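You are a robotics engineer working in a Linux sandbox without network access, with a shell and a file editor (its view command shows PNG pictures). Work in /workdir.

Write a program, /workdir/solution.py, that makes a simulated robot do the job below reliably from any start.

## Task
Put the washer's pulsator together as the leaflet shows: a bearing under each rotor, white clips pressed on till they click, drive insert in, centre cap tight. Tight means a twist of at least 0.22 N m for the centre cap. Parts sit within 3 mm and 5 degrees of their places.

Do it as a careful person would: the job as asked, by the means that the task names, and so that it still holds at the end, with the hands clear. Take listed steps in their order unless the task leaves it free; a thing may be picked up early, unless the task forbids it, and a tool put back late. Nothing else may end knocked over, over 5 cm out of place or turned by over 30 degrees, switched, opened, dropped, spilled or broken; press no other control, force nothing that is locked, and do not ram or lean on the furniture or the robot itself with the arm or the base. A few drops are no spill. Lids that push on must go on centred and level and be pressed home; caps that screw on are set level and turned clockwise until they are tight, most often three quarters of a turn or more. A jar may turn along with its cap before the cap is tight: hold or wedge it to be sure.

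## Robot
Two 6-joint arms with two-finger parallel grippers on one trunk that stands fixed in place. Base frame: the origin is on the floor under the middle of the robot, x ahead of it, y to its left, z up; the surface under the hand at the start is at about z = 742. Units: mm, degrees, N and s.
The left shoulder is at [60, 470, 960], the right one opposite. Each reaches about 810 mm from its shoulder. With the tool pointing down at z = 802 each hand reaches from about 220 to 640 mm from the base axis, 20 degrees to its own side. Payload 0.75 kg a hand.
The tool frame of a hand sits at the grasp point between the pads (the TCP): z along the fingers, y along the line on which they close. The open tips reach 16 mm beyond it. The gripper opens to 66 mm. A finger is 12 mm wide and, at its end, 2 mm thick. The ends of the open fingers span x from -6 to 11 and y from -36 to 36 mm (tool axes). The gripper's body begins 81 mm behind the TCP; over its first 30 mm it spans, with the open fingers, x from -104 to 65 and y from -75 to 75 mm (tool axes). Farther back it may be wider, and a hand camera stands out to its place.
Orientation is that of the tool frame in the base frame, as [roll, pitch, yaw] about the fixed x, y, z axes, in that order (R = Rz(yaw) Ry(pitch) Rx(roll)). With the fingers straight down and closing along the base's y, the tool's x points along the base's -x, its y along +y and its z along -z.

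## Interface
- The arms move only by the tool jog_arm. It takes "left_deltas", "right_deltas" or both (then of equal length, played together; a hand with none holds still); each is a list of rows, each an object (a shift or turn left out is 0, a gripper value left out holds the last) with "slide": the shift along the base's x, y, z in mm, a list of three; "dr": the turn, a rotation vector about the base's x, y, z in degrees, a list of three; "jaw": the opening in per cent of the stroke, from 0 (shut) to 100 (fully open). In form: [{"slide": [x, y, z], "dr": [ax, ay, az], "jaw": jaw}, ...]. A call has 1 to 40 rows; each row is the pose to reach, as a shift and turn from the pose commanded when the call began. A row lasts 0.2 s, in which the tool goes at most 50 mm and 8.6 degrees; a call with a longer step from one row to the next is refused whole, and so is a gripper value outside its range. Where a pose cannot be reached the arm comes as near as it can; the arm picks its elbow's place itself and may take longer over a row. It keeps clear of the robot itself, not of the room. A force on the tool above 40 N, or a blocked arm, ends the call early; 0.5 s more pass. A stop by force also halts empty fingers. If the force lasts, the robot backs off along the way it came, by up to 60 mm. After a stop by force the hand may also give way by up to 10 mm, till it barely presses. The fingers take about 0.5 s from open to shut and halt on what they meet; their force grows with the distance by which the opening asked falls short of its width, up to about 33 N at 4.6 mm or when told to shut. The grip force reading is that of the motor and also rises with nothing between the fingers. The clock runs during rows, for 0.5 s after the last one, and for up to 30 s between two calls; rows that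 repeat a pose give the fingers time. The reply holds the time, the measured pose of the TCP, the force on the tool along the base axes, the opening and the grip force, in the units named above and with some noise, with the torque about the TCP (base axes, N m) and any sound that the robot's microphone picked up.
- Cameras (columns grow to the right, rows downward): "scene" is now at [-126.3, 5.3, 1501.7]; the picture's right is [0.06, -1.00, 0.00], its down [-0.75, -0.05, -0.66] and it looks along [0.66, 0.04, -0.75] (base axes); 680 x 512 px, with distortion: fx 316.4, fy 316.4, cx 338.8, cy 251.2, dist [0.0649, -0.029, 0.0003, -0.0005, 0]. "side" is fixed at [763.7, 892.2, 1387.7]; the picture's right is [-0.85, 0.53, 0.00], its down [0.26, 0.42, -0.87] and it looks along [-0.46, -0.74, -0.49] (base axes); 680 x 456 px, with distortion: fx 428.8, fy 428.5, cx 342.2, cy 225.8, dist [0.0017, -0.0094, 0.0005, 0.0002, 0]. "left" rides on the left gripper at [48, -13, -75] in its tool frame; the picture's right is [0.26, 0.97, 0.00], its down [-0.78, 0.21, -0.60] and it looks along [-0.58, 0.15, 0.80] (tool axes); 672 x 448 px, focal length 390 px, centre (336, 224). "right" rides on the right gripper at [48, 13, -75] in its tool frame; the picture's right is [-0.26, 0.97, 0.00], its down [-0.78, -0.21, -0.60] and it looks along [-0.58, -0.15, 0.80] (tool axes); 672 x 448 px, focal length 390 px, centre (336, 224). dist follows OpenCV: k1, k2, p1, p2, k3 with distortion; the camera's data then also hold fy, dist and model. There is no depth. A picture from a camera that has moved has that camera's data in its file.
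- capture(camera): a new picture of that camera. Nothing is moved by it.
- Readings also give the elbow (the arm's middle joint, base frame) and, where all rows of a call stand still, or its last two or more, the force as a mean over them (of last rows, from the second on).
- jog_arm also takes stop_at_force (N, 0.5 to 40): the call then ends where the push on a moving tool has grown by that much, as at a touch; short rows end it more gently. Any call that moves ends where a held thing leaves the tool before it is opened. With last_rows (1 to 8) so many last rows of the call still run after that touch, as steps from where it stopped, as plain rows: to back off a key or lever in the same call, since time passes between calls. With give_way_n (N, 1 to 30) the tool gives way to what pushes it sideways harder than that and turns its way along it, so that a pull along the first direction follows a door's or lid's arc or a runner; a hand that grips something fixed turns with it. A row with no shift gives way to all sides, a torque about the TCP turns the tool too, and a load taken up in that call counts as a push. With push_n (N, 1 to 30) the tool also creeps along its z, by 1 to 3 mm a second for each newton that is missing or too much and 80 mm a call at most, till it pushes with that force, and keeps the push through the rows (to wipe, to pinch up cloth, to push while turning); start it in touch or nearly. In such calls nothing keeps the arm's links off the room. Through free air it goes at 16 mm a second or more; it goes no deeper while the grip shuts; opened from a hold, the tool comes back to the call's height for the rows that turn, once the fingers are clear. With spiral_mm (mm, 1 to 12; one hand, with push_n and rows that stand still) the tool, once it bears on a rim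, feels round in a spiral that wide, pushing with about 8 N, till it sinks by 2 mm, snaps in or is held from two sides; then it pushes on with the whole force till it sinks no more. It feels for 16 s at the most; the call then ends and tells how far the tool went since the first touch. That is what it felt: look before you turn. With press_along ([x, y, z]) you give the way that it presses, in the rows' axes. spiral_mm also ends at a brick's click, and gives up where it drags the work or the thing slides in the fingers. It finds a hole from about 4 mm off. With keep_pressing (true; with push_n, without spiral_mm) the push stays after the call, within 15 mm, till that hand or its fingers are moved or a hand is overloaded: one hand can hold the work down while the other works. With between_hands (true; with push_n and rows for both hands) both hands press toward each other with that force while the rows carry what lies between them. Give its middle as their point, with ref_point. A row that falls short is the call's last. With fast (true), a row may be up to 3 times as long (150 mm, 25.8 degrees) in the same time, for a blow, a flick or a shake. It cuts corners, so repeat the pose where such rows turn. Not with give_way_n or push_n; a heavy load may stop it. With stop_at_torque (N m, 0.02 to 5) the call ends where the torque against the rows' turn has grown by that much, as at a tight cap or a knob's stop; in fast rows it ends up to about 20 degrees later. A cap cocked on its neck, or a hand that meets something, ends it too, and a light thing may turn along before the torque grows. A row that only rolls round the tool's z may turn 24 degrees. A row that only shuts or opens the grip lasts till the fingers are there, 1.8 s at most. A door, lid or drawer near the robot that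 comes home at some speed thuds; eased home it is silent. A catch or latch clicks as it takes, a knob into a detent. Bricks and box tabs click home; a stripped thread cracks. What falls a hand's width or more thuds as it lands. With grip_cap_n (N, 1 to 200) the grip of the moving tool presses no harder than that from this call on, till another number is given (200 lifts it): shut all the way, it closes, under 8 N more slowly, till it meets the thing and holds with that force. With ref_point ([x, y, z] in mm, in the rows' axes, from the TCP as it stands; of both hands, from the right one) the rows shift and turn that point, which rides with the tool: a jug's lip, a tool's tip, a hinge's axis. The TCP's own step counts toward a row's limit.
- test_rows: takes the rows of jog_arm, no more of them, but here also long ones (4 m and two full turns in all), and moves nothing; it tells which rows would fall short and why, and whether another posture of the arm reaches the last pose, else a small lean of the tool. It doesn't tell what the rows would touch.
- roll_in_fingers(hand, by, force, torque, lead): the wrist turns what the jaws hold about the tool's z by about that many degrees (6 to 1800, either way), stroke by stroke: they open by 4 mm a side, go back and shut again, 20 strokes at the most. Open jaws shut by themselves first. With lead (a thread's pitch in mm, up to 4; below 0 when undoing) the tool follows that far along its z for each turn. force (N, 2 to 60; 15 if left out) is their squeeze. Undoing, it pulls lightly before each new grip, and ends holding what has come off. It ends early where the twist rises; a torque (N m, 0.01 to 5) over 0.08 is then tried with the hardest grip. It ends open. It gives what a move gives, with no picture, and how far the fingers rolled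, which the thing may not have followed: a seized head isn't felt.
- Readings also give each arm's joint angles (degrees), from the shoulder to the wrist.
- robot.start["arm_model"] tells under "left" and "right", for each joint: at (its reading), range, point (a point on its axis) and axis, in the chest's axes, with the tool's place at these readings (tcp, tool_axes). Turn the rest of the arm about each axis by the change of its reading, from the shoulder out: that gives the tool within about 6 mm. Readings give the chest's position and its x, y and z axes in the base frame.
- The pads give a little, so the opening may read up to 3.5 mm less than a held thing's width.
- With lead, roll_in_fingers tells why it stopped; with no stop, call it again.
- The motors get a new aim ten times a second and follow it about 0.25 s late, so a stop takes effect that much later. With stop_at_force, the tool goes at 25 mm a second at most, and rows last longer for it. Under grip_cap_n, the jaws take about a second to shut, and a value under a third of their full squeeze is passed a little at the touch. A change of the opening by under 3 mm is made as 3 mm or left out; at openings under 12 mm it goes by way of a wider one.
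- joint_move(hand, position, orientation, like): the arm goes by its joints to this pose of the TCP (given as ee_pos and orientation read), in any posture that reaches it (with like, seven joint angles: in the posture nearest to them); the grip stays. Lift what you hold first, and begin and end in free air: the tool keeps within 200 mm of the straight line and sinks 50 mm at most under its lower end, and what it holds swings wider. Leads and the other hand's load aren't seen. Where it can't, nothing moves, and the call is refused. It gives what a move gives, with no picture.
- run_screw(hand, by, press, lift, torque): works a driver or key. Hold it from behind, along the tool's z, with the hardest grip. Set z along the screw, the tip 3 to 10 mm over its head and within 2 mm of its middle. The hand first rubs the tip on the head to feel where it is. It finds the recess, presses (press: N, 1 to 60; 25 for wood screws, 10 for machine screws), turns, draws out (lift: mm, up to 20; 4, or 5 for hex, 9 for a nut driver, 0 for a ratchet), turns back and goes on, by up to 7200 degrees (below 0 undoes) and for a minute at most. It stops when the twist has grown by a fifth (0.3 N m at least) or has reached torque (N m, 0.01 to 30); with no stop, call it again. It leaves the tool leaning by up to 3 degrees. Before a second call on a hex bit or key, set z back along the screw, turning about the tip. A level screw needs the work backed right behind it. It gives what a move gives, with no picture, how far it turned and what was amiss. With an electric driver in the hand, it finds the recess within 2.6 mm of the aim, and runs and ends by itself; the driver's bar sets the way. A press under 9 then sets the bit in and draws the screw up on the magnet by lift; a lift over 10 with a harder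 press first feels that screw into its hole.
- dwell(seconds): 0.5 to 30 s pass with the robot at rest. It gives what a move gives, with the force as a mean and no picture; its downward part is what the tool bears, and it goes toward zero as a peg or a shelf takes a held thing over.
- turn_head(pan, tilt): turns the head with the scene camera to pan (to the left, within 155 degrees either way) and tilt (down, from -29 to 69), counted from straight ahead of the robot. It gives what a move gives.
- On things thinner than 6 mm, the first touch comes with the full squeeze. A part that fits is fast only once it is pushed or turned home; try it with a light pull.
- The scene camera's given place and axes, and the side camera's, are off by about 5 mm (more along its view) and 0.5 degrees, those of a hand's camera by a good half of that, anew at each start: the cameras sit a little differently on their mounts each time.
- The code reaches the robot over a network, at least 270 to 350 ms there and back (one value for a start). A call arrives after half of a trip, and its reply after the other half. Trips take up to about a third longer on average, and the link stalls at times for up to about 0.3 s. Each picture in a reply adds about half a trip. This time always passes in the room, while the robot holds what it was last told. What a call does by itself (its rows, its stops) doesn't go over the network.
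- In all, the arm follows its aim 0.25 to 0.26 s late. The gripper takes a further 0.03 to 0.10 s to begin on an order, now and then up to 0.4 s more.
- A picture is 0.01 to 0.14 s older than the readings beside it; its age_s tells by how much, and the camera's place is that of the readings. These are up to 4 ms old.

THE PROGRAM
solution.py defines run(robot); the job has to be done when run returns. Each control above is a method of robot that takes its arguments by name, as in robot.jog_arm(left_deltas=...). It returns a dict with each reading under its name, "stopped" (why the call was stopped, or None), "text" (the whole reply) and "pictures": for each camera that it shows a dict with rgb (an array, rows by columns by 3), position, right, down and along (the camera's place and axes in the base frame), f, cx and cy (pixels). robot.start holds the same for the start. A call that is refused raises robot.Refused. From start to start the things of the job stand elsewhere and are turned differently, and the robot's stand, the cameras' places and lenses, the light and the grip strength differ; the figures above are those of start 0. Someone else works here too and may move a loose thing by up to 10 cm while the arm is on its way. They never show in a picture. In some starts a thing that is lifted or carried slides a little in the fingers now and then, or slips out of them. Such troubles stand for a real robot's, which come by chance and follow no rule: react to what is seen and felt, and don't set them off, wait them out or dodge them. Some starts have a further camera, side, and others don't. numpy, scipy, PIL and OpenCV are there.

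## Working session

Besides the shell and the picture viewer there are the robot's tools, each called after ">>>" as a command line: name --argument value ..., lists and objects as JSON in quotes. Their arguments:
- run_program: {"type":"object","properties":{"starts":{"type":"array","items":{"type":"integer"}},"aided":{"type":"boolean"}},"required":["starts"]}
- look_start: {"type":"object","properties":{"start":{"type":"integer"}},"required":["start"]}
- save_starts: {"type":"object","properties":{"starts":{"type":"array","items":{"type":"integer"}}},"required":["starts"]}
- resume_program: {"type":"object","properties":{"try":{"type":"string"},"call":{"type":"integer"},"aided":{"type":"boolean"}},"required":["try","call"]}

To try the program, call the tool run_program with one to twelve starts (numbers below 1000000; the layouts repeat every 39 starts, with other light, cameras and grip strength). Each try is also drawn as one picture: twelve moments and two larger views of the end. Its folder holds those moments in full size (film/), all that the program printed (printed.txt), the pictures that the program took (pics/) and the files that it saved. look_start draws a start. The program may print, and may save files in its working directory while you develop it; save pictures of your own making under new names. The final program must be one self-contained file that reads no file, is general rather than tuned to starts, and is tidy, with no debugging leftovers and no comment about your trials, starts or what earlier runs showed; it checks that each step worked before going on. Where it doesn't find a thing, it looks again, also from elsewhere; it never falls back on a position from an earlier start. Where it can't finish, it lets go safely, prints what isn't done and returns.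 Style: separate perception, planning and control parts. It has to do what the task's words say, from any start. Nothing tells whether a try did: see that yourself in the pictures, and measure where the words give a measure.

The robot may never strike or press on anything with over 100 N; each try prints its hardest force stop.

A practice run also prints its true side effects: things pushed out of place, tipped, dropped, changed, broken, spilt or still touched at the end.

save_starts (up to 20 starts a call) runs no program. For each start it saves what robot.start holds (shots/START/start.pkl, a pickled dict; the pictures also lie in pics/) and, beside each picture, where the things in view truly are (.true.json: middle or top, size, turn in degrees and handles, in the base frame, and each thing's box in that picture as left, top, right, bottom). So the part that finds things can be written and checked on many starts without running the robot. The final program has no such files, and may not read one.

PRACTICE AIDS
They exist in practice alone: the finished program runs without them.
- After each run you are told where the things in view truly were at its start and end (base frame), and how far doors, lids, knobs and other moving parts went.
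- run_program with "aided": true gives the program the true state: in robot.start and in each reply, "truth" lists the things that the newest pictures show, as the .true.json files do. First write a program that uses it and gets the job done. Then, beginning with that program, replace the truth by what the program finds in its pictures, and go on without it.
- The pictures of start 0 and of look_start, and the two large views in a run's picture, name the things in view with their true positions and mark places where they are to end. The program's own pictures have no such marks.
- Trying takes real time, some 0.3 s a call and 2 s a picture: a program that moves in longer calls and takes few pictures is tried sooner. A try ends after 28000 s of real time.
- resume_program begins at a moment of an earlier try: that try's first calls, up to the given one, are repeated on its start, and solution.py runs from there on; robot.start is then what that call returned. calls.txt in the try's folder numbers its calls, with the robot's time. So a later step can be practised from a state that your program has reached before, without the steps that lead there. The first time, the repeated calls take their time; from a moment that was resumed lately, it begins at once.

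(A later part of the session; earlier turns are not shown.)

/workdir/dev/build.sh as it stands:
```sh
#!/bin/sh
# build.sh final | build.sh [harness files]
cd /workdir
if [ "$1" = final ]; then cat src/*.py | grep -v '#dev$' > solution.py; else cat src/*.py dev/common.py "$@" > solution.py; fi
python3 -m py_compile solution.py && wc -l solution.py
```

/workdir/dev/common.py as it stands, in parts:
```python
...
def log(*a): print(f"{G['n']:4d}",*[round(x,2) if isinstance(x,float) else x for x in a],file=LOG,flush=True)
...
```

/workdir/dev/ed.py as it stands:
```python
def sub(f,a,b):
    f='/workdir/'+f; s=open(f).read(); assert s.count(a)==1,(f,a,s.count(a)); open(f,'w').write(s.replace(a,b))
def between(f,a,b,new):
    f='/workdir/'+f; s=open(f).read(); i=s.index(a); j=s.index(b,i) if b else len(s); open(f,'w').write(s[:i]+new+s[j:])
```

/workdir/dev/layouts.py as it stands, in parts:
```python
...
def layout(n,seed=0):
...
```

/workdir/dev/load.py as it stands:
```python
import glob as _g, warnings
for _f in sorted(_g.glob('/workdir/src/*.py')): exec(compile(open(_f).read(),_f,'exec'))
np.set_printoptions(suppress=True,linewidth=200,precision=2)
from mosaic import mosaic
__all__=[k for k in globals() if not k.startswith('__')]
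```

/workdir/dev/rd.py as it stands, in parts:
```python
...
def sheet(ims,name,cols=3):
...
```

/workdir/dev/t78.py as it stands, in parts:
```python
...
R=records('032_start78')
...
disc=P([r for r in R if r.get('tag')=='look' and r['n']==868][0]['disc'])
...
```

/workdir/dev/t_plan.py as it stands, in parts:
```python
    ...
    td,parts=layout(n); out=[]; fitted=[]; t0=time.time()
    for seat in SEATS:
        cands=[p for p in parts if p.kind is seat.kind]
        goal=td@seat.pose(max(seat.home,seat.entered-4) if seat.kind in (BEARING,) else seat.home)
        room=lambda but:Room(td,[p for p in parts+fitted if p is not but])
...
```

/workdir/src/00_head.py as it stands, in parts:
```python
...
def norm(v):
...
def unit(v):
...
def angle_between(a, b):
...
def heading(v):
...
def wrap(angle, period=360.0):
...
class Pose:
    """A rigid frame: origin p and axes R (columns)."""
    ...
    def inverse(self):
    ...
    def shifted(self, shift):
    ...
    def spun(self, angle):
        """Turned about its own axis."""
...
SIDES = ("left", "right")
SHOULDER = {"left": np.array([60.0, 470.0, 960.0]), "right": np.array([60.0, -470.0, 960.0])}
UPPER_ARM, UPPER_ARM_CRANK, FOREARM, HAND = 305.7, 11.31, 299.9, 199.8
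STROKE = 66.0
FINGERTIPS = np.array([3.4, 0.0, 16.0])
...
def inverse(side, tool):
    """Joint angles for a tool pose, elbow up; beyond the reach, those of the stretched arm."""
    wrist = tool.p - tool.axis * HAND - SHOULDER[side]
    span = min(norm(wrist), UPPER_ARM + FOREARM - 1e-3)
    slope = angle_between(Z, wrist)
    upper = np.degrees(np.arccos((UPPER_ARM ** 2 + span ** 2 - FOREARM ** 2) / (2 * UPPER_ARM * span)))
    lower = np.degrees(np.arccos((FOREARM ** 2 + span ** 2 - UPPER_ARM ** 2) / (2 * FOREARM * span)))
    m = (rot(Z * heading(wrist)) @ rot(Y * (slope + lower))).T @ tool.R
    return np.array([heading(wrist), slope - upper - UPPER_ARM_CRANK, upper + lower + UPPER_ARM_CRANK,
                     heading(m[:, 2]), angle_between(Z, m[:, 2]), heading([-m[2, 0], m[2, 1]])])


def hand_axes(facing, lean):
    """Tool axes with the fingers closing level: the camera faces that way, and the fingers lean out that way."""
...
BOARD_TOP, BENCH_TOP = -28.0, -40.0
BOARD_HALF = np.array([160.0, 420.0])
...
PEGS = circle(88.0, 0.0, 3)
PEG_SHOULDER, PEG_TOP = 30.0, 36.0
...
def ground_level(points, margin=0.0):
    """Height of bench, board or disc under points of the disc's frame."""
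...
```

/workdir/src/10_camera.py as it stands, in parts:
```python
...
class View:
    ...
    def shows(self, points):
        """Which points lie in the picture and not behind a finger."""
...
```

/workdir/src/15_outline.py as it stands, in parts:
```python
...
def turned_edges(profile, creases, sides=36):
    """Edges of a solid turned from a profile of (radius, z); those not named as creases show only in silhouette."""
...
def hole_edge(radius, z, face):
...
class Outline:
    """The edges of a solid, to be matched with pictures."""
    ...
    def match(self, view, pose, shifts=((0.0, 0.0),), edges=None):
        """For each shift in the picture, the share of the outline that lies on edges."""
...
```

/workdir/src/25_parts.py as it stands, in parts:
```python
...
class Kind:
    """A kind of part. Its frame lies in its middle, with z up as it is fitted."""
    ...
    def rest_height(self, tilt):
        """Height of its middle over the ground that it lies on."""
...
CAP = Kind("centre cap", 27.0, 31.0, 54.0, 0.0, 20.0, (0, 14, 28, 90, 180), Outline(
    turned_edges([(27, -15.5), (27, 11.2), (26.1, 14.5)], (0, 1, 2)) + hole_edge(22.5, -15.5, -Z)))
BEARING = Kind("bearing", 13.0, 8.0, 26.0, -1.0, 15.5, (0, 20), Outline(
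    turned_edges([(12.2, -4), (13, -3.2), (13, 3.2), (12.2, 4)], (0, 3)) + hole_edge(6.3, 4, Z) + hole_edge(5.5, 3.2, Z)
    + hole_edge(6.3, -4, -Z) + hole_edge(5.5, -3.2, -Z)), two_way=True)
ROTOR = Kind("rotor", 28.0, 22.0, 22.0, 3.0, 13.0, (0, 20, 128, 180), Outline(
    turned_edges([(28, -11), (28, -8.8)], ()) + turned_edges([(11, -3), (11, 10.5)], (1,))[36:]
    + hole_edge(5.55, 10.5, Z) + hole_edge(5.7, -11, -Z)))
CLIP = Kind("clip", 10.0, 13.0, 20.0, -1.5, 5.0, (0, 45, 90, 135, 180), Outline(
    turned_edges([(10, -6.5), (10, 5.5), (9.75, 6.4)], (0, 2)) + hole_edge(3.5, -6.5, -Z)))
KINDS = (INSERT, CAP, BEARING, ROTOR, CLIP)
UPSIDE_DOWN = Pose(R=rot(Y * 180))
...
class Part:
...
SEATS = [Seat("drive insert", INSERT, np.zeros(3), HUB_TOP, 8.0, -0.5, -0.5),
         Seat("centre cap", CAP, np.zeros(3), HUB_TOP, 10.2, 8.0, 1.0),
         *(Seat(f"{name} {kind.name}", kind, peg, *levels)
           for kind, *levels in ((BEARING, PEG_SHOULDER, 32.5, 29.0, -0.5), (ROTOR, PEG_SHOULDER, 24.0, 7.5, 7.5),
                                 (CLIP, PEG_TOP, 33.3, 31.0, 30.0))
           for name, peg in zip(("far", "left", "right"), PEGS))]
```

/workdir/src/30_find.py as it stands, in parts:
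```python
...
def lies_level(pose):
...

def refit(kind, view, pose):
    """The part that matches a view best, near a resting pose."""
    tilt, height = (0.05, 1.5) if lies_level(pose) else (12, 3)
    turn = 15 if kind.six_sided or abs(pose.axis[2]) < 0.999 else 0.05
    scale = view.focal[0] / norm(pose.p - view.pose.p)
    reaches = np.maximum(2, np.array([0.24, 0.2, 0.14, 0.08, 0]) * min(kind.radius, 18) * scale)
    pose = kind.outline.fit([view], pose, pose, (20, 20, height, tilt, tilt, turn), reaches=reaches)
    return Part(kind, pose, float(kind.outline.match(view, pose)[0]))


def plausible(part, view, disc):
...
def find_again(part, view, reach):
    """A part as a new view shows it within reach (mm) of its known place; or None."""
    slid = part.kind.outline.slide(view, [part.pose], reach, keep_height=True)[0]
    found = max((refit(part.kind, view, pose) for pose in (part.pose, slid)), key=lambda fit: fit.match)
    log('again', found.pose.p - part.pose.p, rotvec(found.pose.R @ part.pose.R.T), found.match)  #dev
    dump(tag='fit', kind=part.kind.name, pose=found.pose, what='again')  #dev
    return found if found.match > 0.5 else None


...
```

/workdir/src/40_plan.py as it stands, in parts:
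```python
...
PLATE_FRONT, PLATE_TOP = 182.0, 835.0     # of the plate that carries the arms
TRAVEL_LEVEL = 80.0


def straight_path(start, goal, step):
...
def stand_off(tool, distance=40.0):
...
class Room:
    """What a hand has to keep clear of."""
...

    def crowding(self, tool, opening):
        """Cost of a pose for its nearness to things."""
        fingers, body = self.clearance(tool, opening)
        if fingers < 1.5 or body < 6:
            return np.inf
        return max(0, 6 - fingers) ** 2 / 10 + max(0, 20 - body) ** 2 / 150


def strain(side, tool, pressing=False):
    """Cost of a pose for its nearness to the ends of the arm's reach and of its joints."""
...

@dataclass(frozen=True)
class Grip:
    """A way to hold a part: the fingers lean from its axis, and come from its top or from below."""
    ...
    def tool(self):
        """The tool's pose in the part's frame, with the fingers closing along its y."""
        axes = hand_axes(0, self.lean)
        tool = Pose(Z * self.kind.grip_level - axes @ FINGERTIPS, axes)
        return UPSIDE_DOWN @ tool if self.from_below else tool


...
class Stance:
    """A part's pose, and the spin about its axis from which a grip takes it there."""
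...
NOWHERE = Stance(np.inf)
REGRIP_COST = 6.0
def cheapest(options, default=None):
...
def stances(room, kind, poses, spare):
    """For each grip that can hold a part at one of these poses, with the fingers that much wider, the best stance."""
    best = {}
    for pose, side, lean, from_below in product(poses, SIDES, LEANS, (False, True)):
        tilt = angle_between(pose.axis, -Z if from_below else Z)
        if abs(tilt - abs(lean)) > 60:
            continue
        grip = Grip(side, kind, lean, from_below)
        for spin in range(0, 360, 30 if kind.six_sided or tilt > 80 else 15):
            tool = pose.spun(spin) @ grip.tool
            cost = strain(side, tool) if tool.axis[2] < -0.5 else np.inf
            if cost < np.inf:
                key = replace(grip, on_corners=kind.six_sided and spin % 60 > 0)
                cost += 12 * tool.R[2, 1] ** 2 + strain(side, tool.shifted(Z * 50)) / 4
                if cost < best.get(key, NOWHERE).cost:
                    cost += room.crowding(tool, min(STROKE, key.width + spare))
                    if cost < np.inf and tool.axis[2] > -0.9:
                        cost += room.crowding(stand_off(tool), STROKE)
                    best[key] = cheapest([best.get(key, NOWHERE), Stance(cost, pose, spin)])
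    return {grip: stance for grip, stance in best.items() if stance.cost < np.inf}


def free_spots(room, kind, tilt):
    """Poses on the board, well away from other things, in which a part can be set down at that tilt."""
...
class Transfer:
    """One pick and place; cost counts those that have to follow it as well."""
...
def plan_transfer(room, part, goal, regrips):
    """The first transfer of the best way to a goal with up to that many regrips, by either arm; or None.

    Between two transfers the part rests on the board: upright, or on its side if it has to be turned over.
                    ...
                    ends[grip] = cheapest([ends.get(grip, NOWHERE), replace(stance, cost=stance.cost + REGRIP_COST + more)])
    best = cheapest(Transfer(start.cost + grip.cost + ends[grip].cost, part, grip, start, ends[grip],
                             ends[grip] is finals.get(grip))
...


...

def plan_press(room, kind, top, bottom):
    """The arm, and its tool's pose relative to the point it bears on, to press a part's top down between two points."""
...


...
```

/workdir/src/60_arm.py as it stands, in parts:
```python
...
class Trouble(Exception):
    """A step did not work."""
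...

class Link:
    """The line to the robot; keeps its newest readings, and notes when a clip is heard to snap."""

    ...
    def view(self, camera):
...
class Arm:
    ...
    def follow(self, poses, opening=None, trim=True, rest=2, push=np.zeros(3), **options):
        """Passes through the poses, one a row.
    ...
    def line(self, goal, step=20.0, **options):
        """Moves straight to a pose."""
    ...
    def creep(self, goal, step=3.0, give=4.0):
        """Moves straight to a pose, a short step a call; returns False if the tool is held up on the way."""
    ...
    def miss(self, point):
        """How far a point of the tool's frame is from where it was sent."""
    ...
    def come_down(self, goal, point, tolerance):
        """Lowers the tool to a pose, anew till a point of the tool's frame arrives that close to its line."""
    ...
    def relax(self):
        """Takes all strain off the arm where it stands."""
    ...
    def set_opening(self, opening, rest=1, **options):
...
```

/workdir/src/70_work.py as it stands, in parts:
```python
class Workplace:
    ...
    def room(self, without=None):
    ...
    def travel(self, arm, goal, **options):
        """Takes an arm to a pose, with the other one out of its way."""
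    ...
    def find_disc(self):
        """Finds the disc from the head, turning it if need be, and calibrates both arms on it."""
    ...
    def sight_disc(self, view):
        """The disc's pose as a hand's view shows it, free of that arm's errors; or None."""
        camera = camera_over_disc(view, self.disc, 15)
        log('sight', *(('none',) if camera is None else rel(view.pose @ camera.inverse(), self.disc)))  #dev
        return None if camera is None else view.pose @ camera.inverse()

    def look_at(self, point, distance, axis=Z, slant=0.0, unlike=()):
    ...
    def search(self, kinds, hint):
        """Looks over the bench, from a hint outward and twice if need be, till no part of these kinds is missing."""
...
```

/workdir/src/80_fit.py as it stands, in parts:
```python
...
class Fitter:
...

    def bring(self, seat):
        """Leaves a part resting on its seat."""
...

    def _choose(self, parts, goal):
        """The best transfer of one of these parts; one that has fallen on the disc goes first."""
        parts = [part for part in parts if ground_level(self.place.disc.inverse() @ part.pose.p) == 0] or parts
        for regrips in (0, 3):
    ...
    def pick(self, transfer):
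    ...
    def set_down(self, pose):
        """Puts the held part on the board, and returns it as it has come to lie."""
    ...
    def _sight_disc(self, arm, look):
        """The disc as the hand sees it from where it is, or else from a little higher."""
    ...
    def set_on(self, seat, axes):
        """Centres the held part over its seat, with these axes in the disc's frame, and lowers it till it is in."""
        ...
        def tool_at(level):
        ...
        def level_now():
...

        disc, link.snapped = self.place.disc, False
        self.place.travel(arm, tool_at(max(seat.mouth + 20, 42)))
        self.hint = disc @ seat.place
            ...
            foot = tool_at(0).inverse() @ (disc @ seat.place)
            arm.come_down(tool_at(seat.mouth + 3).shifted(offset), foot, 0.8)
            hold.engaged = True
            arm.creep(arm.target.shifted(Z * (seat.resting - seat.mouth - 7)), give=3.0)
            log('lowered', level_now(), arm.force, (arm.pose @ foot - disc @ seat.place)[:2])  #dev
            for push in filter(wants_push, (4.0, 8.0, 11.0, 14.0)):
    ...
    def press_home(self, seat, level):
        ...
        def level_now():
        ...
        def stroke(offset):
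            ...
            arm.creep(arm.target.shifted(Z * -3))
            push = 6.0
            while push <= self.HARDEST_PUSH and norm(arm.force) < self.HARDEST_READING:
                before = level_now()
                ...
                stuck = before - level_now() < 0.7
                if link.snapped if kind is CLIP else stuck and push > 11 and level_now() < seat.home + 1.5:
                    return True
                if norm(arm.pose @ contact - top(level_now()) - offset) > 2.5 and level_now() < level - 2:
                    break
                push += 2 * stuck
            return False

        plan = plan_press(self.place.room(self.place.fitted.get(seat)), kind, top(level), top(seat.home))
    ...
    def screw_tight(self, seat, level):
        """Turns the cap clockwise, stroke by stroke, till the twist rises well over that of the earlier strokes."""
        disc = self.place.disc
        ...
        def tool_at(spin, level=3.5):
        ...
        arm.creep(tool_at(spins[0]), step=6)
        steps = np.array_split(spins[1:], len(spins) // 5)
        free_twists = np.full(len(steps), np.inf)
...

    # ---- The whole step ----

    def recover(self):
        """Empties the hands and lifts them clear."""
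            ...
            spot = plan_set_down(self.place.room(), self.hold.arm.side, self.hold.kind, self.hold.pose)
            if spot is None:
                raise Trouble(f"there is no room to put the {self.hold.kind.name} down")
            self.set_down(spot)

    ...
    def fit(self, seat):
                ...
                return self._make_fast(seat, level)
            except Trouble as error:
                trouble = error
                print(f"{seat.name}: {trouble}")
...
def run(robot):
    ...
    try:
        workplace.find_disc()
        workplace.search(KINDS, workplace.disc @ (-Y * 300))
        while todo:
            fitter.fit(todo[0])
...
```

View /workdir/tmp/a.png

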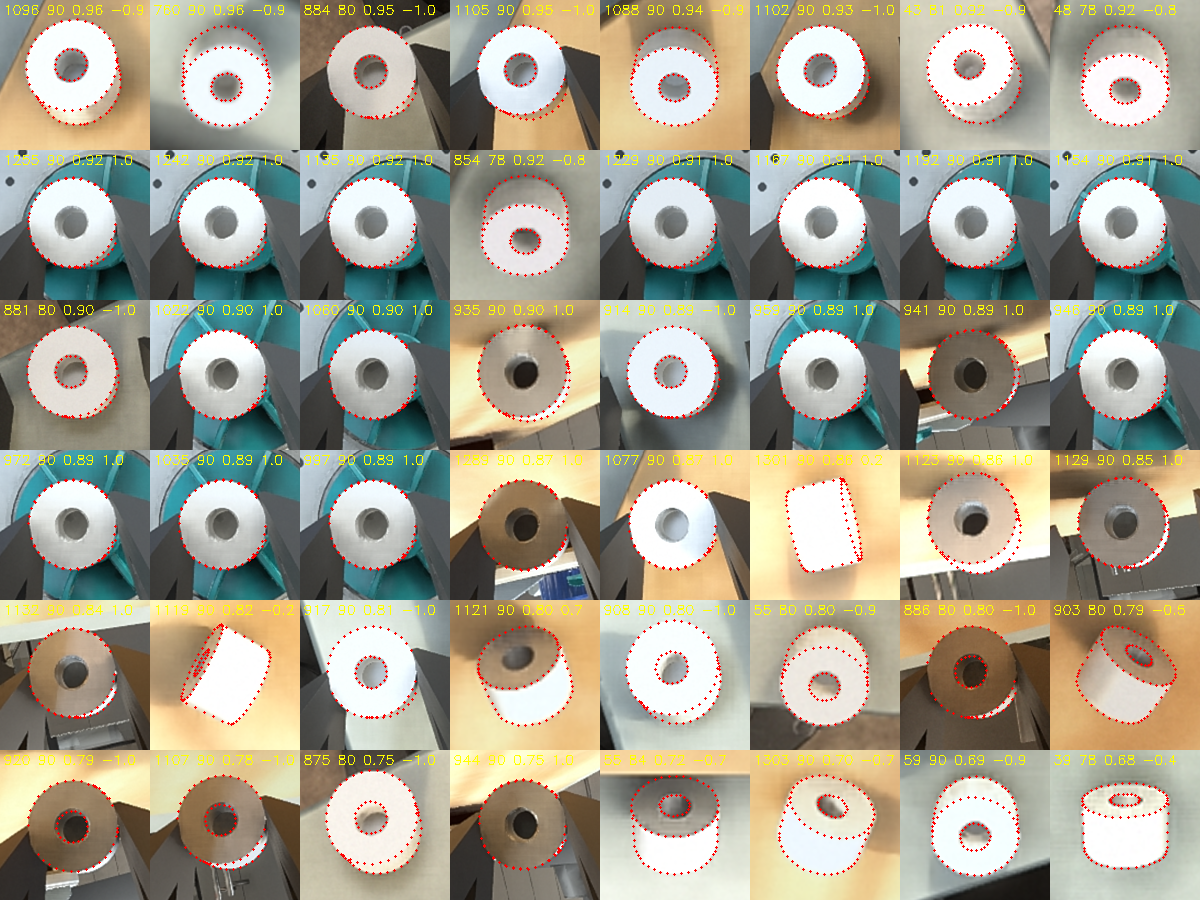

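```bash
cd /workdir/dev && python3 -c "
from rd import *
rows,ims=pickle.load(open('/workdir/tmp/clips.pkl','rb'))
o=[i for i in np.argsort([-r[-1][5] for r in rows]) if abs(rows[i][3])>0.38]
print([float(rows[i][-1][5]) for i in o[36:70]])
sheet([ims[i] for i in o[42:58]],'a',8)"
```

```text
[0.77, 0.77, 0.76, 0.75, 0.67, 0.64, 0.59, 0.58, 0.51, 0.49, 0.46, 0.22, 0.21, 0.2, 0.18, 0.13, 0.12, 0.12, 0.11, 0.11, 0.11, 0.08, 0.08, 0.07, 0.07, 0.06, 0.06, 0.05, 0.05, 0.05, 0.05, 0.05, 0.05, 0.04]
```

View /workdir/tmp/a.png

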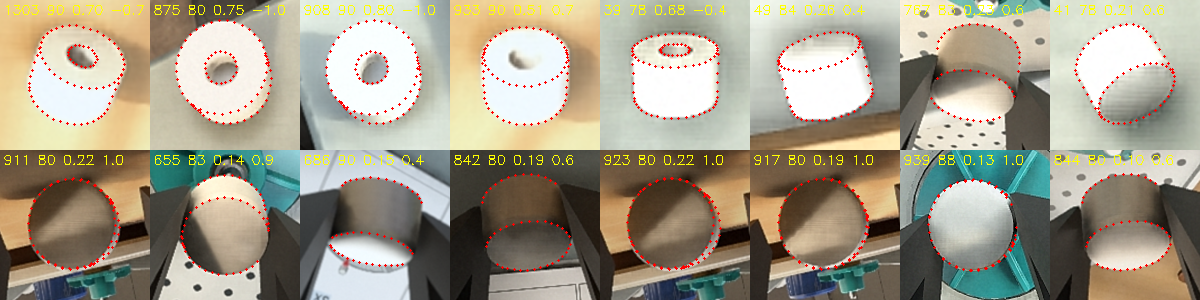

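```bash
cd /workdir && awk '/== centre cap/{f=1} f&&/lowered|nudged|MISSED|on seat/{print} / stroke /{exit}' runs/032_start82/log.txt | cut -c1-120 | head -24; for d in runs/032_*; do awk '/== centre cap/{f=1} f&&/lowered|nudged/{l=$0} f&&/on seat/{s=$0} / stroke /{print l, "|", s; exit}' $d/log.txt | sed 's/array//;s/  */ /g' | cut -c1-170; done
```

```text
 169 lowered 11.64 [-1.84 -1.83  5.81] [0.34 0.97]
 170 nudged 4.0 11.47 [-0.02  1.18  8.11] [0.62 0.98]
 171 nudged 8.0 11.54 [ 3.44  5.67 11.63] [0.65 0.74]
 172 MISSED (array([-0.42,  1.96, 10.9 ]), 1)
 208 lowered 11.68 [0.67 0.72 3.57] [1.1  1.37]
 209 nudged 4.0 11.46 [ 0.21  0.11 10.19] [1.15 1.08]
 210 nudged 8.0 11.44 [ 1.7   1.7  12.75] [1.07 0.75]
 211 MISSED (array([-0.42,  1.96, 10.9 ]), 1)
 249 lowered 11.77 [-2.9  -3.87  5.83] [2.54 0.12]
 250 nudged 4.0 11.69 [-0.03 -0.91  5.39] [2.44 0.06]
 251 nudged 8.0 11.62 [ 1.79  0.04 10.05] [2.37 0.21]
 252 MISSED (array([ 1.75,  1.39, 10.9 ]), 1)
 278 lowered 11.44 [-4.99 -4.64  6.63] [1.45 1.56]
 279 nudged 4.0 11.12 [ 1.27  2.02 11.28] [1.96 1.87]
 280 nudged 8.0 11.03 [-1.69 -1.72 13.15] [2.1  1.77]
 281 MISSED (array([ 0.35,  3.14, 10.9 ]), 3)
 311 lowered 11.83 [-0.55 -1.27  4.15] [0.84 1.01]
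 312 nudged 4.0 11.8 [-2.34 -2.92  7.18] [0.85 0.74]
 313 nudged 8.0 11.66 [-0.11 -0.63  9.53] [0.63 0.39]
 314 MISSED (array([-0.42,  1.96, 11.9 ]), 2)
 327 lowered 9.12 [-1.56 -1.01  5.56] [ 0.01 -0.85]
 328 nudged 4.0 8.14 [-1.31 -1.31  8.  ] [ 0.26 -0.91]
 333 on seat centre cap 8.7 0.86 0 TRUE (array([0. , 0. , 7.9]), 0)
 301 lowered 8.17 [-2.39 2.15 5.35] [ 0.47 -0.06] | 306 on seat centre cap 8.85 0.83 0 TRUE (([0. , 0. , 8.9]), 0)
 223 lowered 8.61 [-1.18 2.04 7.52] [ 0.28 -0.29] | 228 on seat centre cap 8.87 0.83 0 TRUE (([0. , 0. , 8.9]), 0)
 237 lowered 7.98 [-2.95 -0.96 10.43] [ 0.79 -0.18] | 242 on seat centre cap 8.53 0.86 1 TRUE (([0. , 0. , 7.9]), 0)
 252 lowered 7.79 [-6.89 -7.15 8.31] [-0.01 -0.24] | 257 on seat centre cap 8.41 0.92 0 TRUE (([0. , 0. , 8.9]), 0)
 328 nudged 4.0 8.14 [-1.31 -1.31 8. ] [ 0.26 -0.91] | 333 on seat centre cap 8.7 0.86 0 TRUE (([0. , 0. , 7.9]), 0)
 195 lowered 7.96 [-2.97 1.78 7.97] [0.04 0.49] | 200 on seat centre cap 8.36 0.89 1 TRUE (([0. , 0. , 8.9]), 0)
 237 lowered 7.88 [0.54 0.24 7.87] [0.43 2.26] | 242 on seat centre cap 8.43 0.9 0 TRUE (([0. , 0. , 8.9]), 0)
 211 nudged 8.0 8.26 [-0.08 0.66 10.48] [-0.49 -0.01] | 216 on seat centre cap 8.58 0.89 1 TRUE (([0. , 1. , 8.9]), 0)
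 225 lowered 7.7 [-3.85 -3.68 6.32] [ 0.59 -0.15] | 230 on seat centre cap 8.6 0.88 0 TRUE (([0. , 0. , 8.9]), 0)
 260 lowered 8.21 [-1.37 -2.23 4.49] [0.19 0.33] | 265 on seat centre cap 8.71 0.9 1 TRUE (([0. , 0. , 8.9]), 0)
 225 nudged 4.0 8.39 [ -7.59 -13.55 12.52] [-0.34 -0.13] | 230 on seat centre cap 8.43 0.91 0 TRUE (([0. , 0. , 8.9]), 0)
 218 nudged 4.0 8.09 [ 4.98 5.76 10.64] [ 0.31 -0.33] | 223 on seat centre cap 8.72 0.84 0 TRUE (([0. , 0. , 8.9]), 0)
```

```bash
cd /workdir/dev && python3 - <<'E'
from ed import *
sub('src/00_head.py',"span = min(norm(wrist), UPPER_ARM + FOREARM - 1e-3)","span = np.clip(norm(wrist), 10, UPPER_ARM + FOREARM - 1e-3)")
sub('src/00_head.py',"span = np.clip(norm(wrist), 10, UPPER_ARM + FOREARM - 1e-3)","span = max(10.0, min(norm(wrist), UPPER_ARM + FOREARM - 1e-3))")
sub('src/25_parts.py','''CLIP = Kind("clip", 10.0, 13.0, 20.0, -1.5, 5.0, (0, 45, 90, 135, 180), Outline(
    turned_edges([(10, -6.5), (10, 5.5), (9.75, 6.4)], (0, 2)) + hole_edge(3.5, -6.5, -Z)))''','''CLIP_HOLE = hole_edge(3.75, -6.5, -Z)
CLIP = Kind("clip", 10.0, 13.0, 20.0, -1.5, 5.0, (0, 45, 90, 135, 180), Outline(
    turned_edges([(10, -6.5), (10, 5.5), (9.75, 6.4)], (0, 2)) + CLIP_HOLE))''')
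sub('src/25_parts.py',"(ROTOR, PEG_SHOULDER, 24.0, 7.5, 7.5)","(ROTOR, PEG_SHOULDER, 24.0, 7.5, 8.0)")
sub('src/30_find.py','''def refit(kind, view, pose):''','''def clip_right_way_round(view, pose):
    """A clip's pose, turned over if need be: its outline is the same either way, but only its foot has a hole."""
    facing = pose.axis @ unit(view.pose.p - pose.p)
    foot_shown = pose if facing < 0 else pose @ UPSIDE_DOWN
    if abs(facing) < 0.4 or not view.shows(foot_shown @ (-Z * CLIP.height / 2)):
        return pose
    hole = Outline(CLIP_HOLE).match(view, foot_shown, list(product((-1.5, 0, 1.5), repeat=2))).max()
    return foot_shown if hole > 0.35 else foot_shown @ UPSIDE_DOWN


def refit(kind, view, pose):''')
sub('src/30_find.py','''reaches=reaches)
    return Part(''','''reaches=reaches)
    if kind is CLIP:
        pose = clip_right_way_round(view, pose)
    return Part(''')
sub('src/30_find.py',"return found if found.match > 0.5 else None","return found if found.match > 0.5 and found.pose.axis @ part.pose.axis > 0 else None")
sub('src/30_find.py','"""A part as a new view shows it within reach (mm) of its known place; or None."""','"""A part as a new view shows it, lying the same way within reach (mm) of its known place; or None."""')

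# planning
sub('src/40_plan.py','''                cost += 12 * tool.R[2, 1] ** 2 + strain(side, tool.shifted(Z * 50)) / 4
''','''                cost += 12 * tool.R[2, 1] ** 2 + strain(side, tool.shifted(Z * 50)) / 4 + grazing(tool)
''')
sub('src/40_plan.py','''@dataclass(frozen=True)
class Grip:''','''def grazing(tool):
    """Cost of a pose for how flatly the hand's camera looks at the fingertips."""
    return (max(0, angle_between(tool.R @ (-0.44, 0, 0.9), -Z) - 55) / 10) ** 2


@dataclass(frozen=True)
class Grip:''')
between('src/40_plan.py','''    best = cheapest(Transfer(start.cost''','''def plan_press''','''    starts = stances(room, kind, [part.pose], 12)
    if regrips and finals and starts and not starts.keys() & ends.keys():
        grip = min(starts, key=lambda grip: grip.cost + starts[grip].cost)
        spot = plan_set_down(room, grip.side, kind, grip.tool.inverse())
        ends[grip] = replace(spot, cost=spot.cost + 3 * REGRIP_COST)
    best = cheapest(Transfer(start.cost + grip.cost + ends[grip].cost, part, grip, start, ends[grip],
                             ends[grip] is finals.get(grip)) for grip, start in starts.items() if grip in ends)
    return best if best and best.cost < np.inf else None


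def plan_set_down(room, side, kind, held):
    """A stance on the board for a part that is held in any way, as near as may be to one in which it rests."""
    best, rests = NOWHERE, [tilt for tilt in kind.tilts + (180,) if tilt % 90 == 0]
    for spot, facing, lean in product(free_spots(room, kind, 0), range(0, 360, 45), range(-55, 56, 5)):
        axes = hand_axes(facing, lean) @ held.R
        tilt = angle_between(axes[:, 2], Z)
        pose = Pose(spot.p + Z * (kind.rest_height(tilt) - kind.height / 2), axes)
        cost = min(abs(tilt - rest) for rest in rests) / 5 + tilt / 90 + strain(side, pose @ held.inverse())
        if cost < best.cost:
            cost += room.crowding(pose @ held.inverse(), min(STROKE, 2 * kind.radius + 12))
            best = cheapest([best, Stance(cost, pose)])
    return best


def plan_pull(room):
    """The arm, its grip on a near peg, and the small shift that brings the far peg within easy reach; or None."""
    far = room.disc @ PEGS[0]
    side = min(SIDES, key=lambda side: norm(SHOULDER[side] - far))
    way = (SHOULDER[side] - far) * (1, 1, 0)
    if norm(way) < EASY_REACH + 20:
        return None
    peg, shift = room.disc @ (PEGS[1 + SIDES.index(side)] + Z * 12), unit(way) * min(norm(way) - EASY_REACH, LONGEST_PULL)
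    best = (np.inf, None)
    for facing, lean in product(range(0, 360, 10), range(-40, 21, 5)):
        axes = hand_axes(facing, lean)
        tool = Pose(peg - axes @ FINGERTIPS, axes)
        cost = (wrap(angle_between(axes[:, 1], way), 180) / 35) ** 2 + (lean / 25) ** 2 + strain(side, tool)
        if cost < best[0]:
            cost += strain(side, tool.shifted(Z * 40)) / 4 + room.crowding(tool, 30)
            best = min(best, (cost, (side, tool, shift)), key=lambda option: option[0])
    return best[1]


''')
sub('src/40_plan.py','TRAVEL_LEVEL = 80.0\n','TRAVEL_LEVEL = 80.0\nEASY_REACH, LONGEST_PULL = 670.0, 40.0\n')

sub('src/60_arm.py','''class Link:''','''class DeadEnd(Trouble):
    """Trying again would not help."""


class Link:''')
sub('src/70_work.py','''        return None if camera is None else view.pose @ camera.inverse()
''','''        if camera is None:
            return None
        seen = view.pose @ camera.inverse()
        drift = (seen.p - self.disc.p) * (1, 1, 0)
        if norm(drift) > 3.5:
            self.calibration.disc = self.disc.shifted(drift)
            for part in self.fitted.values():
                part.pose = part.pose.shifted(drift)
        return seen
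''')
sub('src/70_work.py','''free of that arm's errors; or None."""''','''free of that arm's errors; or None. Notes if it has drifted."""''')

between('src/80_fit.py','''    def bring(self, seat):''','''    def _choose''','''    def draw_disc_nearer(self):
        """Slides the work a little toward the robot by a near peg, if the far peg is hard to reach."""
        plan = plan_pull(self.place.room())
        if plan is None:
            return
        arm, grip, shift = self.place.arms[plan[0]], self.place.disc.inverse() @ plan[1], plan[2]
        try:
            self.place.travel(arm, plan[1].shifted(Z * 40), opening=30)
            arm.come_down((self._sight_disc(arm, arm.look) @ grip), FINGERTIPS, 1.5)
            arm.set_opening(0, rest=2)
            goal = arm.target.shifted(shift)
            for pose in straight_path(arm.target, goal.shifted(unit(shift) * 15), 4):
                if arm.opening < 5 or (goal.p - arm.pose.p) @ unit(shift) < 3:
                    break
                arm.follow([pose], trim=False, push=unit(shift) * 8 - Z * 2)
                log('pull', arm.opening, arm.pose.p - goal.p, arm.pose.p - pose.p, arm.force)  #dev
        except Trouble as trouble:
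            print(f"drawing the disc nearer: {trouble}")
            log('TROUBLE', trouble)  #dev
        self.recover()
        self.place.find_disc()

    def bring(self, seat):
        """Leaves a part resting on its seat."""
        transfer = self._find_part(seat)
        for _ in range(5):
            log('==', seat.name, transfer.grip.side, transfer.grip.lean, transfer.cost, transfer.final, G['t'])  #dev
            self.pick(transfer)
            end = transfer.end.pose.spun(transfer.end.spin)
            if transfer.final:
                return self.set_on(seat, self.place.disc.R.T @ end.R)
            transfer = self._choose([self.set_down(end)], seat)
            if transfer is None:
                break
        raise Trouble(f"the {seat.kind.name} could not be turned the right way up")

    def _find_part(self, seat):
        """The first transfer of a part for this seat; if none is known within reach, it looks afresh."""
        for _ in range(2):
            self.place.search([seat.kind], self.hint)
            transfer = self._choose([part for part in self.place.loose if part.kind is seat.kind], seat)
            if transfer:
                return transfer
            self.place.loose = [part for part in self.place.loose if part.kind is not seat.kind]
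        raise DeadEnd(f"no {seat.kind.name} was found within reach")

''')
sub('src/80_fit.py','''    def _choose(self, parts, goal):
        """The best transfer of one of these parts; one that has fallen on the disc goes first."""
''','''    def _choose(self, parts, seat):
        """The best transfer of one of these parts, or None; one that has fallen on the disc goes first."""
        goal = self.place.disc @ seat.pose(seat.resting)
''')
sub('src/80_fit.py','''        disc, link.snapped = self.place.disc, False
''','''        disc, drift, link.snapped = self.place.disc, np.zeros(3), False
''')
sub('src/80_fit.py','''            arm.come_down(tool_at(seat.mouth + 3).shifted(offset), foot, 0.8)
            hold.engaged = True
            arm.creep(arm.target.shifted(Z * (seat.resting - seat.mouth - 7)), give=3.0)
''','''            arm.come_down(tool_at(seat.mouth + 3).shifted(offset - drift), foot, 0.8)
            hold.engaged = True
            arm.creep(arm.target.shifted(Z * (seat.resting - seat.mouth - 7)), give=3.0)
            drift = np.clip(arm.miss(foot), -1.5, 1.5) * (0.7, 0.7, 0)
''')
sub('src/80_fit.py','''            push = 6.0
''','''            push, settled = 6.0, 0
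''')
sub('src/80_fit.py','''                if link.snapped if kind is CLIP else stuck and push > 11 and level_now() < seat.home + 1.5:
                    return True
''','''                settled += stuck and push > 11 and level_now() < seat.home + 1.5
                if link.snapped if kind is CLIP else settled == 2:
                    return True
''')
sub('src/80_fit.py','''                push += 2 * stuck
            return False
''','''                push += 2 * stuck
            return kind is not CLIP and settled > 0
''')
between('src/80_fit.py','''        steps = np.array_split''','''    # ---- The whole step''','''        steps = np.array_split(spins[1:], len(spins) // 3)
        free_twists, was_tight = np.full(len(steps), 0.2), False
        for _ in range(int(1600 / (spins[0] - spins[-1])) + 3):
            arm.set_opening(0, rest=2, grip_cap_n=self.TWIST_GRIP)
            log('stroke', arm.opening, arm.pose.p - arm.target.p)  #dev
            if abs(arm.opening - CAP.grip_width) > 5:
                raise Trouble("the fingers did not close on the centre cap")
            for i, step in enumerate(steps):
                arm.follow([tool_at(spin) for spin in step], trim=False, rest=0, push=-Z * 3)
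                twist = (arm.torque + np.cross(arm.pose.p - disc.p, arm.force) / 1000)[2]
                log('  twist', twist, arm.force, arm.pose.p - arm.target.p, (arm.planned - arm.q)[5])  #dev
                free_twists[i] = min(free_twists[i], twist)
                tight = twist > free_twists[i] + self.TIGHT_TWIST
                if tight:
                    break
            arm.relax()
            arm.set_opening(STROKE, grip_cap_n=200)
            if tight and was_tight and i < 3:
                return arm.line(arm.target.shifted(Z * 35), step=8)
            was_tight = tight
            arm.follow([tool_at(spin) for spin in np.linspace(step[-1], spins[0], 2 * i + 3)])
        raise Trouble("the centre cap did not get tight")

''')
sub('src/80_fit.py','"""Turns the cap clockwise, stroke by stroke, till the twist rises well over that of the earlier strokes."""','"""Turns the cap clockwise till, in two strokes running, the twist rises well over that of the earlier ones."""')
sub('src/80_fit.py','''            if spot is None:
                raise Trouble(f"there is no room to put the {self.hold.kind.name} down")
            self.set_down(spot)''','''            if spot is NOWHERE:
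                raise Trouble(f"there is no room to put the {self.hold.kind.name} down")
            self.set_down(spot.pose)''')
sub('src/80_fit.py','''            except Trouble as error:
                trouble = error''','''            except DeadEnd:
                raise
            except Trouble as error:
                trouble = error''')
sub('src/80_fit.py','''        workplace.find_disc()
        workplace.search''','''        workplace.find_disc()
        fitter.draw_disc_nearer()
        workplace.search''')
E
cd .. && sh dev/build.sh; cat dev/load.py dev/truth.py; ls shots | tr '\n' ' '
```

```text
1891 solution.py
import glob as _g, warnings
for _f in sorted(_g.glob('/workdir/src/*.py')): exec(compile(open(_f).read(),_f,'exec'))
np.set_printoptions(suppress=True,linewidth=200,precision=2)
from mosaic import mosaic
__all__=[k for k in globals() if not k.startswith('__')]
import json,glob
def truth(n):
    T={}
    for f in glob.glob(f'/workdir/shots/{n}/pics/*.true.json'):
        j=json.load(open(f)); j=j if isinstance(j,list) else j.get('things',j)
        for t in j: T[(t['name'],tuple(t.get('centre',[0])))]=t
    return list(T.values())
0 1 10 11 12 13 14 15 16 17 18 19 2 20 21 22 23 24 25 26 27 28 29 3 30 31 32 33 34 35 36 37 38 4 5 6 7 8 9 
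```

>>> save_starts --starts '[117,118,119,120,121,122,123,124,125,126,127,128,129,130,131,132,133,134,135,136]'

```text
shots/117: start.pkl, pics/000_scene.true.json, pics/000_right.true.json, pics/000_left.true.json, pics/000_side.true.json
shots/118: start.pkl, pics/000_scene.true.json, pics/000_right.true.json, pics/000_left.true.json, pics/000_side.true.json
shots/119: start.pkl, pics/000_scene.true.json, pics/000_right.true.json, pics/000_left.true.json, pics/000_side.true.json
shots/120: start.pkl, pics/000_scene.true.json, pics/000_right.true.json, pics/000_left.true.json, pics/000_side.true.json
shots/121: start.pkl, pics/000_scene.true.json, pics/000_right.true.json, pics/000_left.true.json, pics/000_side.true.json
shots/122: start.pkl, pics/000_scene.true.json, pics/000_right.true.json, pics/000_left.true.json, pics/000_side.true.json
shots/123: start.pkl, pics/000_scene.true.json, pics/000_right.true.json, pics/000_left.true.json, pics/000_side.true.json
shots/124: start.pkl, pics/000_scene.true.json, pics/000_right.true.json, pics/000_left.true.json, pics/000_side.true.json
shots/125: start.pkl, pics/000_scene.true.json, pics/000_right.true.json, pics/000_left.true.json, pics/000_side.true.json
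shots/126: start.pkl, pics/000_scene.true.json, pics/000_right.true.json, pics/000_left.true.json, pics/000_side.true.json
shots/127: start.pkl, pics/000_scene.true.json, pics/000_right.true.json, pics/000_left.true.json, pics/000_side.true.json
shots/128: start.pkl, pics/000_scene.true.json, pics/000_right.true.json, pics/000_left.true.json, pics/000_side.true.json
shots/129: start.pkl, pics/000_scene.true.json, pics/000_right.true.json, pics/000_left.true.json, pics/000_side.true.json
shots/130: start.pkl, pics/000_scene.true.json, pics/000_right.true.json, pics/000_left.true.json, pics/000_side.true.json
shots/131: start.pkl, pics/000_scene.true.json, pics/000_right.true.json, pics/000_left.true.json, pics/000_side.true.json
shots/132: start.pkl, pics/000_scene.true.json, pics/000_right.true.json, pics/000_left.true.json, pics/000_side.true.json
shots/133: start.pkl, pics/000_scene.true.json, pics/000_right.true.json, pics/000_left.true.json, pics/000_side.true.json
shots/134: start.pkl, pics/000_scene.true.json, pics/000_right.true.json, pics/000_left.true.json, pics/000_side.true.json
shots/135: start.pkl, pics/000_scene.true.json, pics/000_right.true.json, pics/000_left.true.json, pics/000_side.true.json
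shots/136: start.pkl, pics/000_scene.true.json, pics/000_right.true.json, pics/000_left.true.json, pics/000_side.true.json
```

>>> save_starts --starts '[137,138,139,140,141,142,143,144,145,146,147,148,149,150,151,152,153,154,155,164]'

```text
shots/137: start.pkl, pics/000_scene.true.json, pics/000_right.true.json, pics/000_left.true.json, pics/000_side.true.json
shots/138: start.pkl, pics/000_scene.true.json, pics/000_right.true.json, pics/000_left.true.json, pics/000_side.true.json
shots/139: start.pkl, pics/000_scene.true.json, pics/000_right.true.json, pics/000_left.true.json, pics/000_side.true.json
shots/140: start.pkl, pics/000_scene.true.json, pics/000_right.true.json, pics/000_left.true.json, pics/000_side.true.json
shots/141: start.pkl, pics/000_scene.true.json, pics/000_right.true.json, pics/000_left.true.json, pics/000_side.true.json
shots/142: start.pkl, pics/000_scene.true.json, pics/000_right.true.json, pics/000_left.true.json, pics/000_side.true.json
shots/143: start.pkl, pics/000_scene.true.json, pics/000_right.true.json, pics/000_left.true.json, pics/000_side.true.json
shots/144: start.pkl, pics/000_scene.true.json, pics/000_right.true.json, pics/000_left.true.json, pics/000_side.true.json
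shots/145: start.pkl, pics/000_scene.true.json, pics/000_right.true.json, pics/000_left.true.json, pics/000_side.true.json
shots/146: start.pkl, pics/000_scene.true.json, pics/000_right.true.json, pics/000_left.true.json, pics/000_side.true.json
shots/147: start.pkl, pics/000_scene.true.json, pics/000_right.true.json, pics/000_left.true.json, pics/000_side.true.json
shots/148: start.pkl, pics/000_scene.true.json, pics/000_right.true.json, pics/000_left.true.json, pics/000_side.true.json
shots/149: start.pkl, pics/000_scene.true.json, pics/000_right.true.json, pics/000_left.true.json, pics/000_side.true.json
shots/150: start.pkl, pics/000_scene.true.json, pics/000_right.true.json, pics/000_left.true.json, pics/000_side.true.json
shots/151: start.pkl, pics/000_scene.true.json, pics/000_right.true.json, pics/000_left.true.json, pics/000_side.true.json
shots/152: start.pkl, pics/000_scene.true.json, pics/000_right.true.json, pics/000_left.true.json, pics/000_side.true.json
shots/153: start.pkl, pics/000_scene.true.json, pics/000_right.true.json, pics/000_left.true.json, pics/000_side.true.json
shots/154: start.pkl, pics/000_scene.true.json, pics/000_right.true.json, pics/000_left.true.json, pics/000_side.true.json
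shots/155: start.pkl, pics/000_scene.true.json, pics/000_right.true.json, pics/000_left.true.json, pics/000_side.true.json
shots/164: start.pkl, pics/000_scene.true.json, pics/000_right.true.json, pics/000_left.true.json, pics/000_side.true.json
```

```bash
cd /workdir/dev && cat > reach.py <<'E'
from layouts import *
for n in list(range(117,156))+[164]:
    td,parts=layout(n); t0,_=layout(n%39)
    r=lambda p:min(norm((p-SHOULDER[s])[:2]) for s in SIDES)
    far=[(p.kind.name[-6:],round(r(p.pose.p))) for p in parts if r(p.pose.p)>690 or p.pose.p[0]<215]
    if norm((td.p-t0.p)[:2])>20 or r(td@PEGS[0])>690 or far: print(n,f'L{n%39}',td.p.round(),(td.p-t0.p).round()[:2],round(heading(td.R[:,0])),'far',round(r(td@PEGS[0])),len(parts),far)
E
python3 reach.py
```

```text
120 L3 [524.   5. 787.] [0. 0.] -1 far 723 11 [('clip', 725)]
121 L4 [483. -47. 778.] [-11. -49.] -12 far 650 11 []
123 L6 [397. 175. 780.] [0. 0.] 13 far 504 11 [('rotor', 152), ('re cap', 695)]
125 L8 [463. -22. 773.] [   7. -348.] -10 far 653 11 []
126 L9 [499.   6. 788.] [0. 0.] -10 far 699 11 []
127 L10 [516.  77. 788.] [ 47. -53.] -3 far 674 11 []
129 L12 [461. 128. 777.] [-11. 100.] 7 far 590 11 []
130 L13 [477.  59. 780.] [35. 61.] 15 far 635 11 [('re cap', 698)]
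132 L15 [539. -20. 778.] [0. 0.] -5 far 719 11 []
136 L19 [553. -75. 781.] [0. 0.] -3 far 700 11 []
137 L20 [506. -84. 789.] [49. -3.] -4 far 655 11 []
140 L23 [519.  31. 773.] [0. 0.] 3 far 698 11 []
141 L24 [609.  60. 787.] [100.   8.] 5 far 753 11 []
143 L26 [477.  46. 774.] [  -6. -100.] -3 far 662 11 []
148 L31 [501.  33. 779.] [0. 0.] -10 far 695 11 []
164 L8 [456. 326. 786.] [0. 0.] 34 far 478 9 [('rotor', 113), ('clip', 755), ('re cap', 711)]
```

```bash
cd /workdir/dev && python3 - <<'E'
from ed import *
sub('dev/t_plan.py','''    for seat in SEATS:
''','''    pl=plan_pull(Room(td,[]))
    if pl:
        out.append(f'PULL{norm(pl[2]):.0f}/{angle_between(pl[1].axis,-Z):.0f}/{abs(wrap(angle_between(pl[1].R[:,1],pl[2]),180)):.0f}')
        for p in parts:
            if ground_level(td.inverse()@p.pose.p)==BOARD_TOP: p.pose=p.pose.shifted(pl[2])
        td=td.shifted(pl[2])
    for seat in SEATS:
''')
sub('dev/t_plan.py',"td@seat.pose(max(seat.home,seat.entered-4) if seat.kind in (BEARING,) else seat.home)","td@seat.pose(seat.resting)")
E
export OMP_NUM_THREADS=1; (python3 t_plan.py 120 132 136 > ../tmp/p1.txt 2>&1 &  python3 t_plan.py 141 164 148 > ../tmp/p2.txt 2>&1; wait); cat ../tmp/p1.txt ../tmp/p2.txt; cat >> t78.py <<'E'
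t=plan_transfer(room,part,disc@SEATS[7].pose(7.5),3); print(t.cost,t.grip.lean,angle_between(t.end.pose.axis,Z))
E
python3 t78.py | tail -1
```

```text
120 PULL40/5/10 R-30:0 R-30:0/l25x130 L-35:1/l40 L-10:0/l0 L-25:0/r8 L-35:1 L-10:0 L-25:0 R-45:4/l40 L45:13/l0 FAIL[[-163.0, -388.0, -34.0, 180]]/r8 34s
132 PULL40/5/8 R-25:0 R-20:0/r25x130 L50:14/r40 L-15:0/l16 L-40:1/r0 L-10:6>0>R-35:0 L-15:0 L-40:1 R-30:2/r40 R-25:1/l16 FAIL[[-141.0, -206.0, -29.0, 46]]/r0 20s
136 PULL30/0/4 R-15:0 R-15:0/r15x135 R-40:2/r32 L-25:0/r24 L-25:9>0>R-10:0/r0 L-10:6>0>R-35:0 L-25:0 L-25:6>0>R-20:0 R-30:1/r32 R-20:0/r24 R40b:12>90>R-55:3/r0 25s
141 PULL40/20/22 L-45:1 R-55:6/l40x120 L-45:1/l40 L-10:0/l8 L-35:0/l32 L-45:1 L-10:0 L-30:0 R-10:9>0>L-40:3/l40 R-25:7>0>L-20:0/l8 FAIL[[-164.0, 20.0, -33.0, 0]]/l32 20s
164 L-65bc:25>90>L-55b:2 L-35:4/l-5x185 L-10:0/l0 L-10:0/l0 L-15:0/l0 L-10:0 L-50:2 - L-5:0/l0 FAIL[[116.0, -321.0, -22.0, 0]]/l0 -/l0 18s
148 PULL25/0/1 R30:2 R-30:0/l10x135 L-30:0/l32 L-10:0/l0 L-15:0/r8 L-30:0 L-15:0 L-55:3 R-40:2/l32 R-45:2/l0 R-35:1/r8 6s
26.634471997936522 -70 15.00000000000003
```

```bash
cd /workdir && for d in runs/032_*; do echo ${d#runs/032_start} $(grep -E "pressing|STROKE" $d/log.txt | awk '/pressing/{printf "| %s%d ", substr($3,1,1), $4} /STROKE/{printf "%.0f ", $4}'); done
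```

```text
78 | l32 | l32 23 | l32 | l32 1 | l0 -0 | l8 -1
79 | l8 1 | l0 1 | l8 5 | l0 31 | l8 30
80 | r24 0 | l8 -0 | r0 -0 | r32 31 | r0 31
81
82 | r40 1 1 1 1 1 1 | l0 -0 | r0 0 | r0 31
83 | l0 -0 | l0 1 | l0 0
84
85 | l24 | l24 | l24 | l24 2 | l0 -0 | l16 1 | l16 9 | l16 9 | l24 31
87 | r40 28 22 15 4 1 | l0 2 | r8 -1 | r8 30
88 | l16 1 | l0 1 | l0 -0 | l0 31
90 | l16 14 1 | l0 1 | l0 1 | l0 31 | l0 31
93
```

```bash
cd /workdir/dev && python3 - <<'E'
from ed import *
sub('dev/t_plan.py','''        td=td.shifted(pl[2])
''','''        td=td.shifted(pl[2])
        for p in parts:
            l=td.inverse()@p.pose.p; d=BOARD_HALF+p.kind.radius-np.abs(l[:2])
            if l[2]-p.kind.rest_height(angle_between(p.pose.axis,Z))<-34 and d.min()>0 and lies_level(p.pose): i=d.argmin(); l[i]+=np.sign(l[i])*d[i]; p.pose=Pose(td@l,p.pose.R); out.append('pushed')
            elif not lies_level(p.pose) and d.min()>p.kind.radius+5: p.pose=p.pose.shifted(pl[2])
''')
sub('src/80_fit.py',"level_now() < seat.home + 1.5\n","level_now() < seat.home + 2\n")
E
export OMP_NUM_THREADS=1; (python3 t_plan.py 120 15 > ../tmp/p1.txt 2>&1 &  python3 t_plan.py 141 17 > ../tmp/p2.txt 2>&1; wait); cat ../tmp/p1.txt ../tmp/p2.txt; python3 -c "
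from layouts import *
for n in (132,17):
  td,parts=layout(n)
  print([(p.kind.name,(td.inverse()@p.pose.p).round().tolist(),round(angle_between(p.pose.axis,Z))) for p in parts if p.kind is CLIP])"
```

```text
120 PULL40/5/10 pushed R-30:0 R-30:0/l25x130 L-35:1/l40 L-10:0/l0 L-25:0/r8 L-35:1 L-10:0 L-25:0 R-45:4/l40 L45:13/l0 R-5b:22>180>R40b:13>90>R-55:3/r8 47s
15 PULL40/5/8 R-25:0 R-20:0/r25x130 L50:14/r40 L-15:0/l16 L-40:1/r0 R-45:3 L-15:0 L-40:1 R-35:1/r40 R-25:1/l16 R-20:1/r0 13s
141 PULL40/20/22 pushed pushed L-40:1 R-55:6/l40x120 L-45:1/l40 L-10:0/l8 L-35:0/l32 L-45:1 L-10:0 L-30:0 L-40:3/l40 R-10:6>0>L-20:0/l8 R-30:1/l32 10s
17 R-25:0 R-20:0/r25x130 L-45:1/r32 L-10:0/l8 L-40:1/r0 L-45:1 L-10:0 L-35:1 R-35:1/r32 R-25:1/l8 R-5:0/r0 7s
[('clip', [117.0, -196.0, -22.0], 0), ('clip', [-170.0, -234.0, -29.0], 46), ('clip', [5.0, -255.0, -22.0], 0)]
[('clip', [-171.0, -121.0, -29.0], 46), ('clip', [-68.0, -311.0, -22.0], 0), ('clip', [-74.0, -413.0, -22.0], 0)]
```

```bash
cd /workdir/dev && python3 - <<'E'
from ed import *
sub('src/40_plan.py','''        axes = hand_axes(0, self.lean)
        tool = Pose(Z * self.kind.grip_level - axes @ FINGERTIPS, axes)''','''        axes = hand_axes(0, self.lean)
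        level = max(self.kind.grip_level, 1.2 + 5 * abs(axes[2, 0]) - self.kind.height / 2)
        tool = Pose(Z * level - axes @ FINGERTIPS, axes)''')
sub('src/40_plan.py','''    def crowding(self''','''    def hides_fingertips(self, tool):
        """Whether something stands between a hand's camera and its fingertips."""
        sight = tool @ np.linspace((48, 0, -75), (18, 0, -14), 10)
        return np.linalg.norm(self.points - sight[:, None], axis=2).min() < 12

    def crowding(self''')
sub('src/40_plan.py','''cost += room.crowding(stand_off(tool), STROKE)
''','''cost += room.crowding(stand_off(tool), STROKE) + 20 * room.hides_fingertips(tool)
''')
E
export OMP_NUM_THREADS=1; (python3 t_plan.py 120 > ../tmp/p1.txt 2>&1 &  python3 t_plan.py 132 > ../tmp/p2.txt 2>&1; wait); cat ../tmp/p1.txt ../tmp/p2.txt; cd ..; sh dev/build.sh
```

```text
120 PULL40/5/10 pushed R-30:0 R-30:0/l25x130 L-35:1/l40 L-10:0/l0 L-25:0/r8 L-35:1 L-10:0 L-25:0 R-45:4/l40 L45:13/l0 R-5b:22>180>R40b:13>90>R-55:2/r8 59s
132 PULL40/5/8 R-25:0 R-20:0/r25x130 L-5:8>0>R-35:2/r40 L-15:0/l16 L-40:1/r0 R-45:4 L-15:0 L-40:1 R-30:2/r40 R-25:1/l16 R-20:1/r0 20s
1897 solution.py
```

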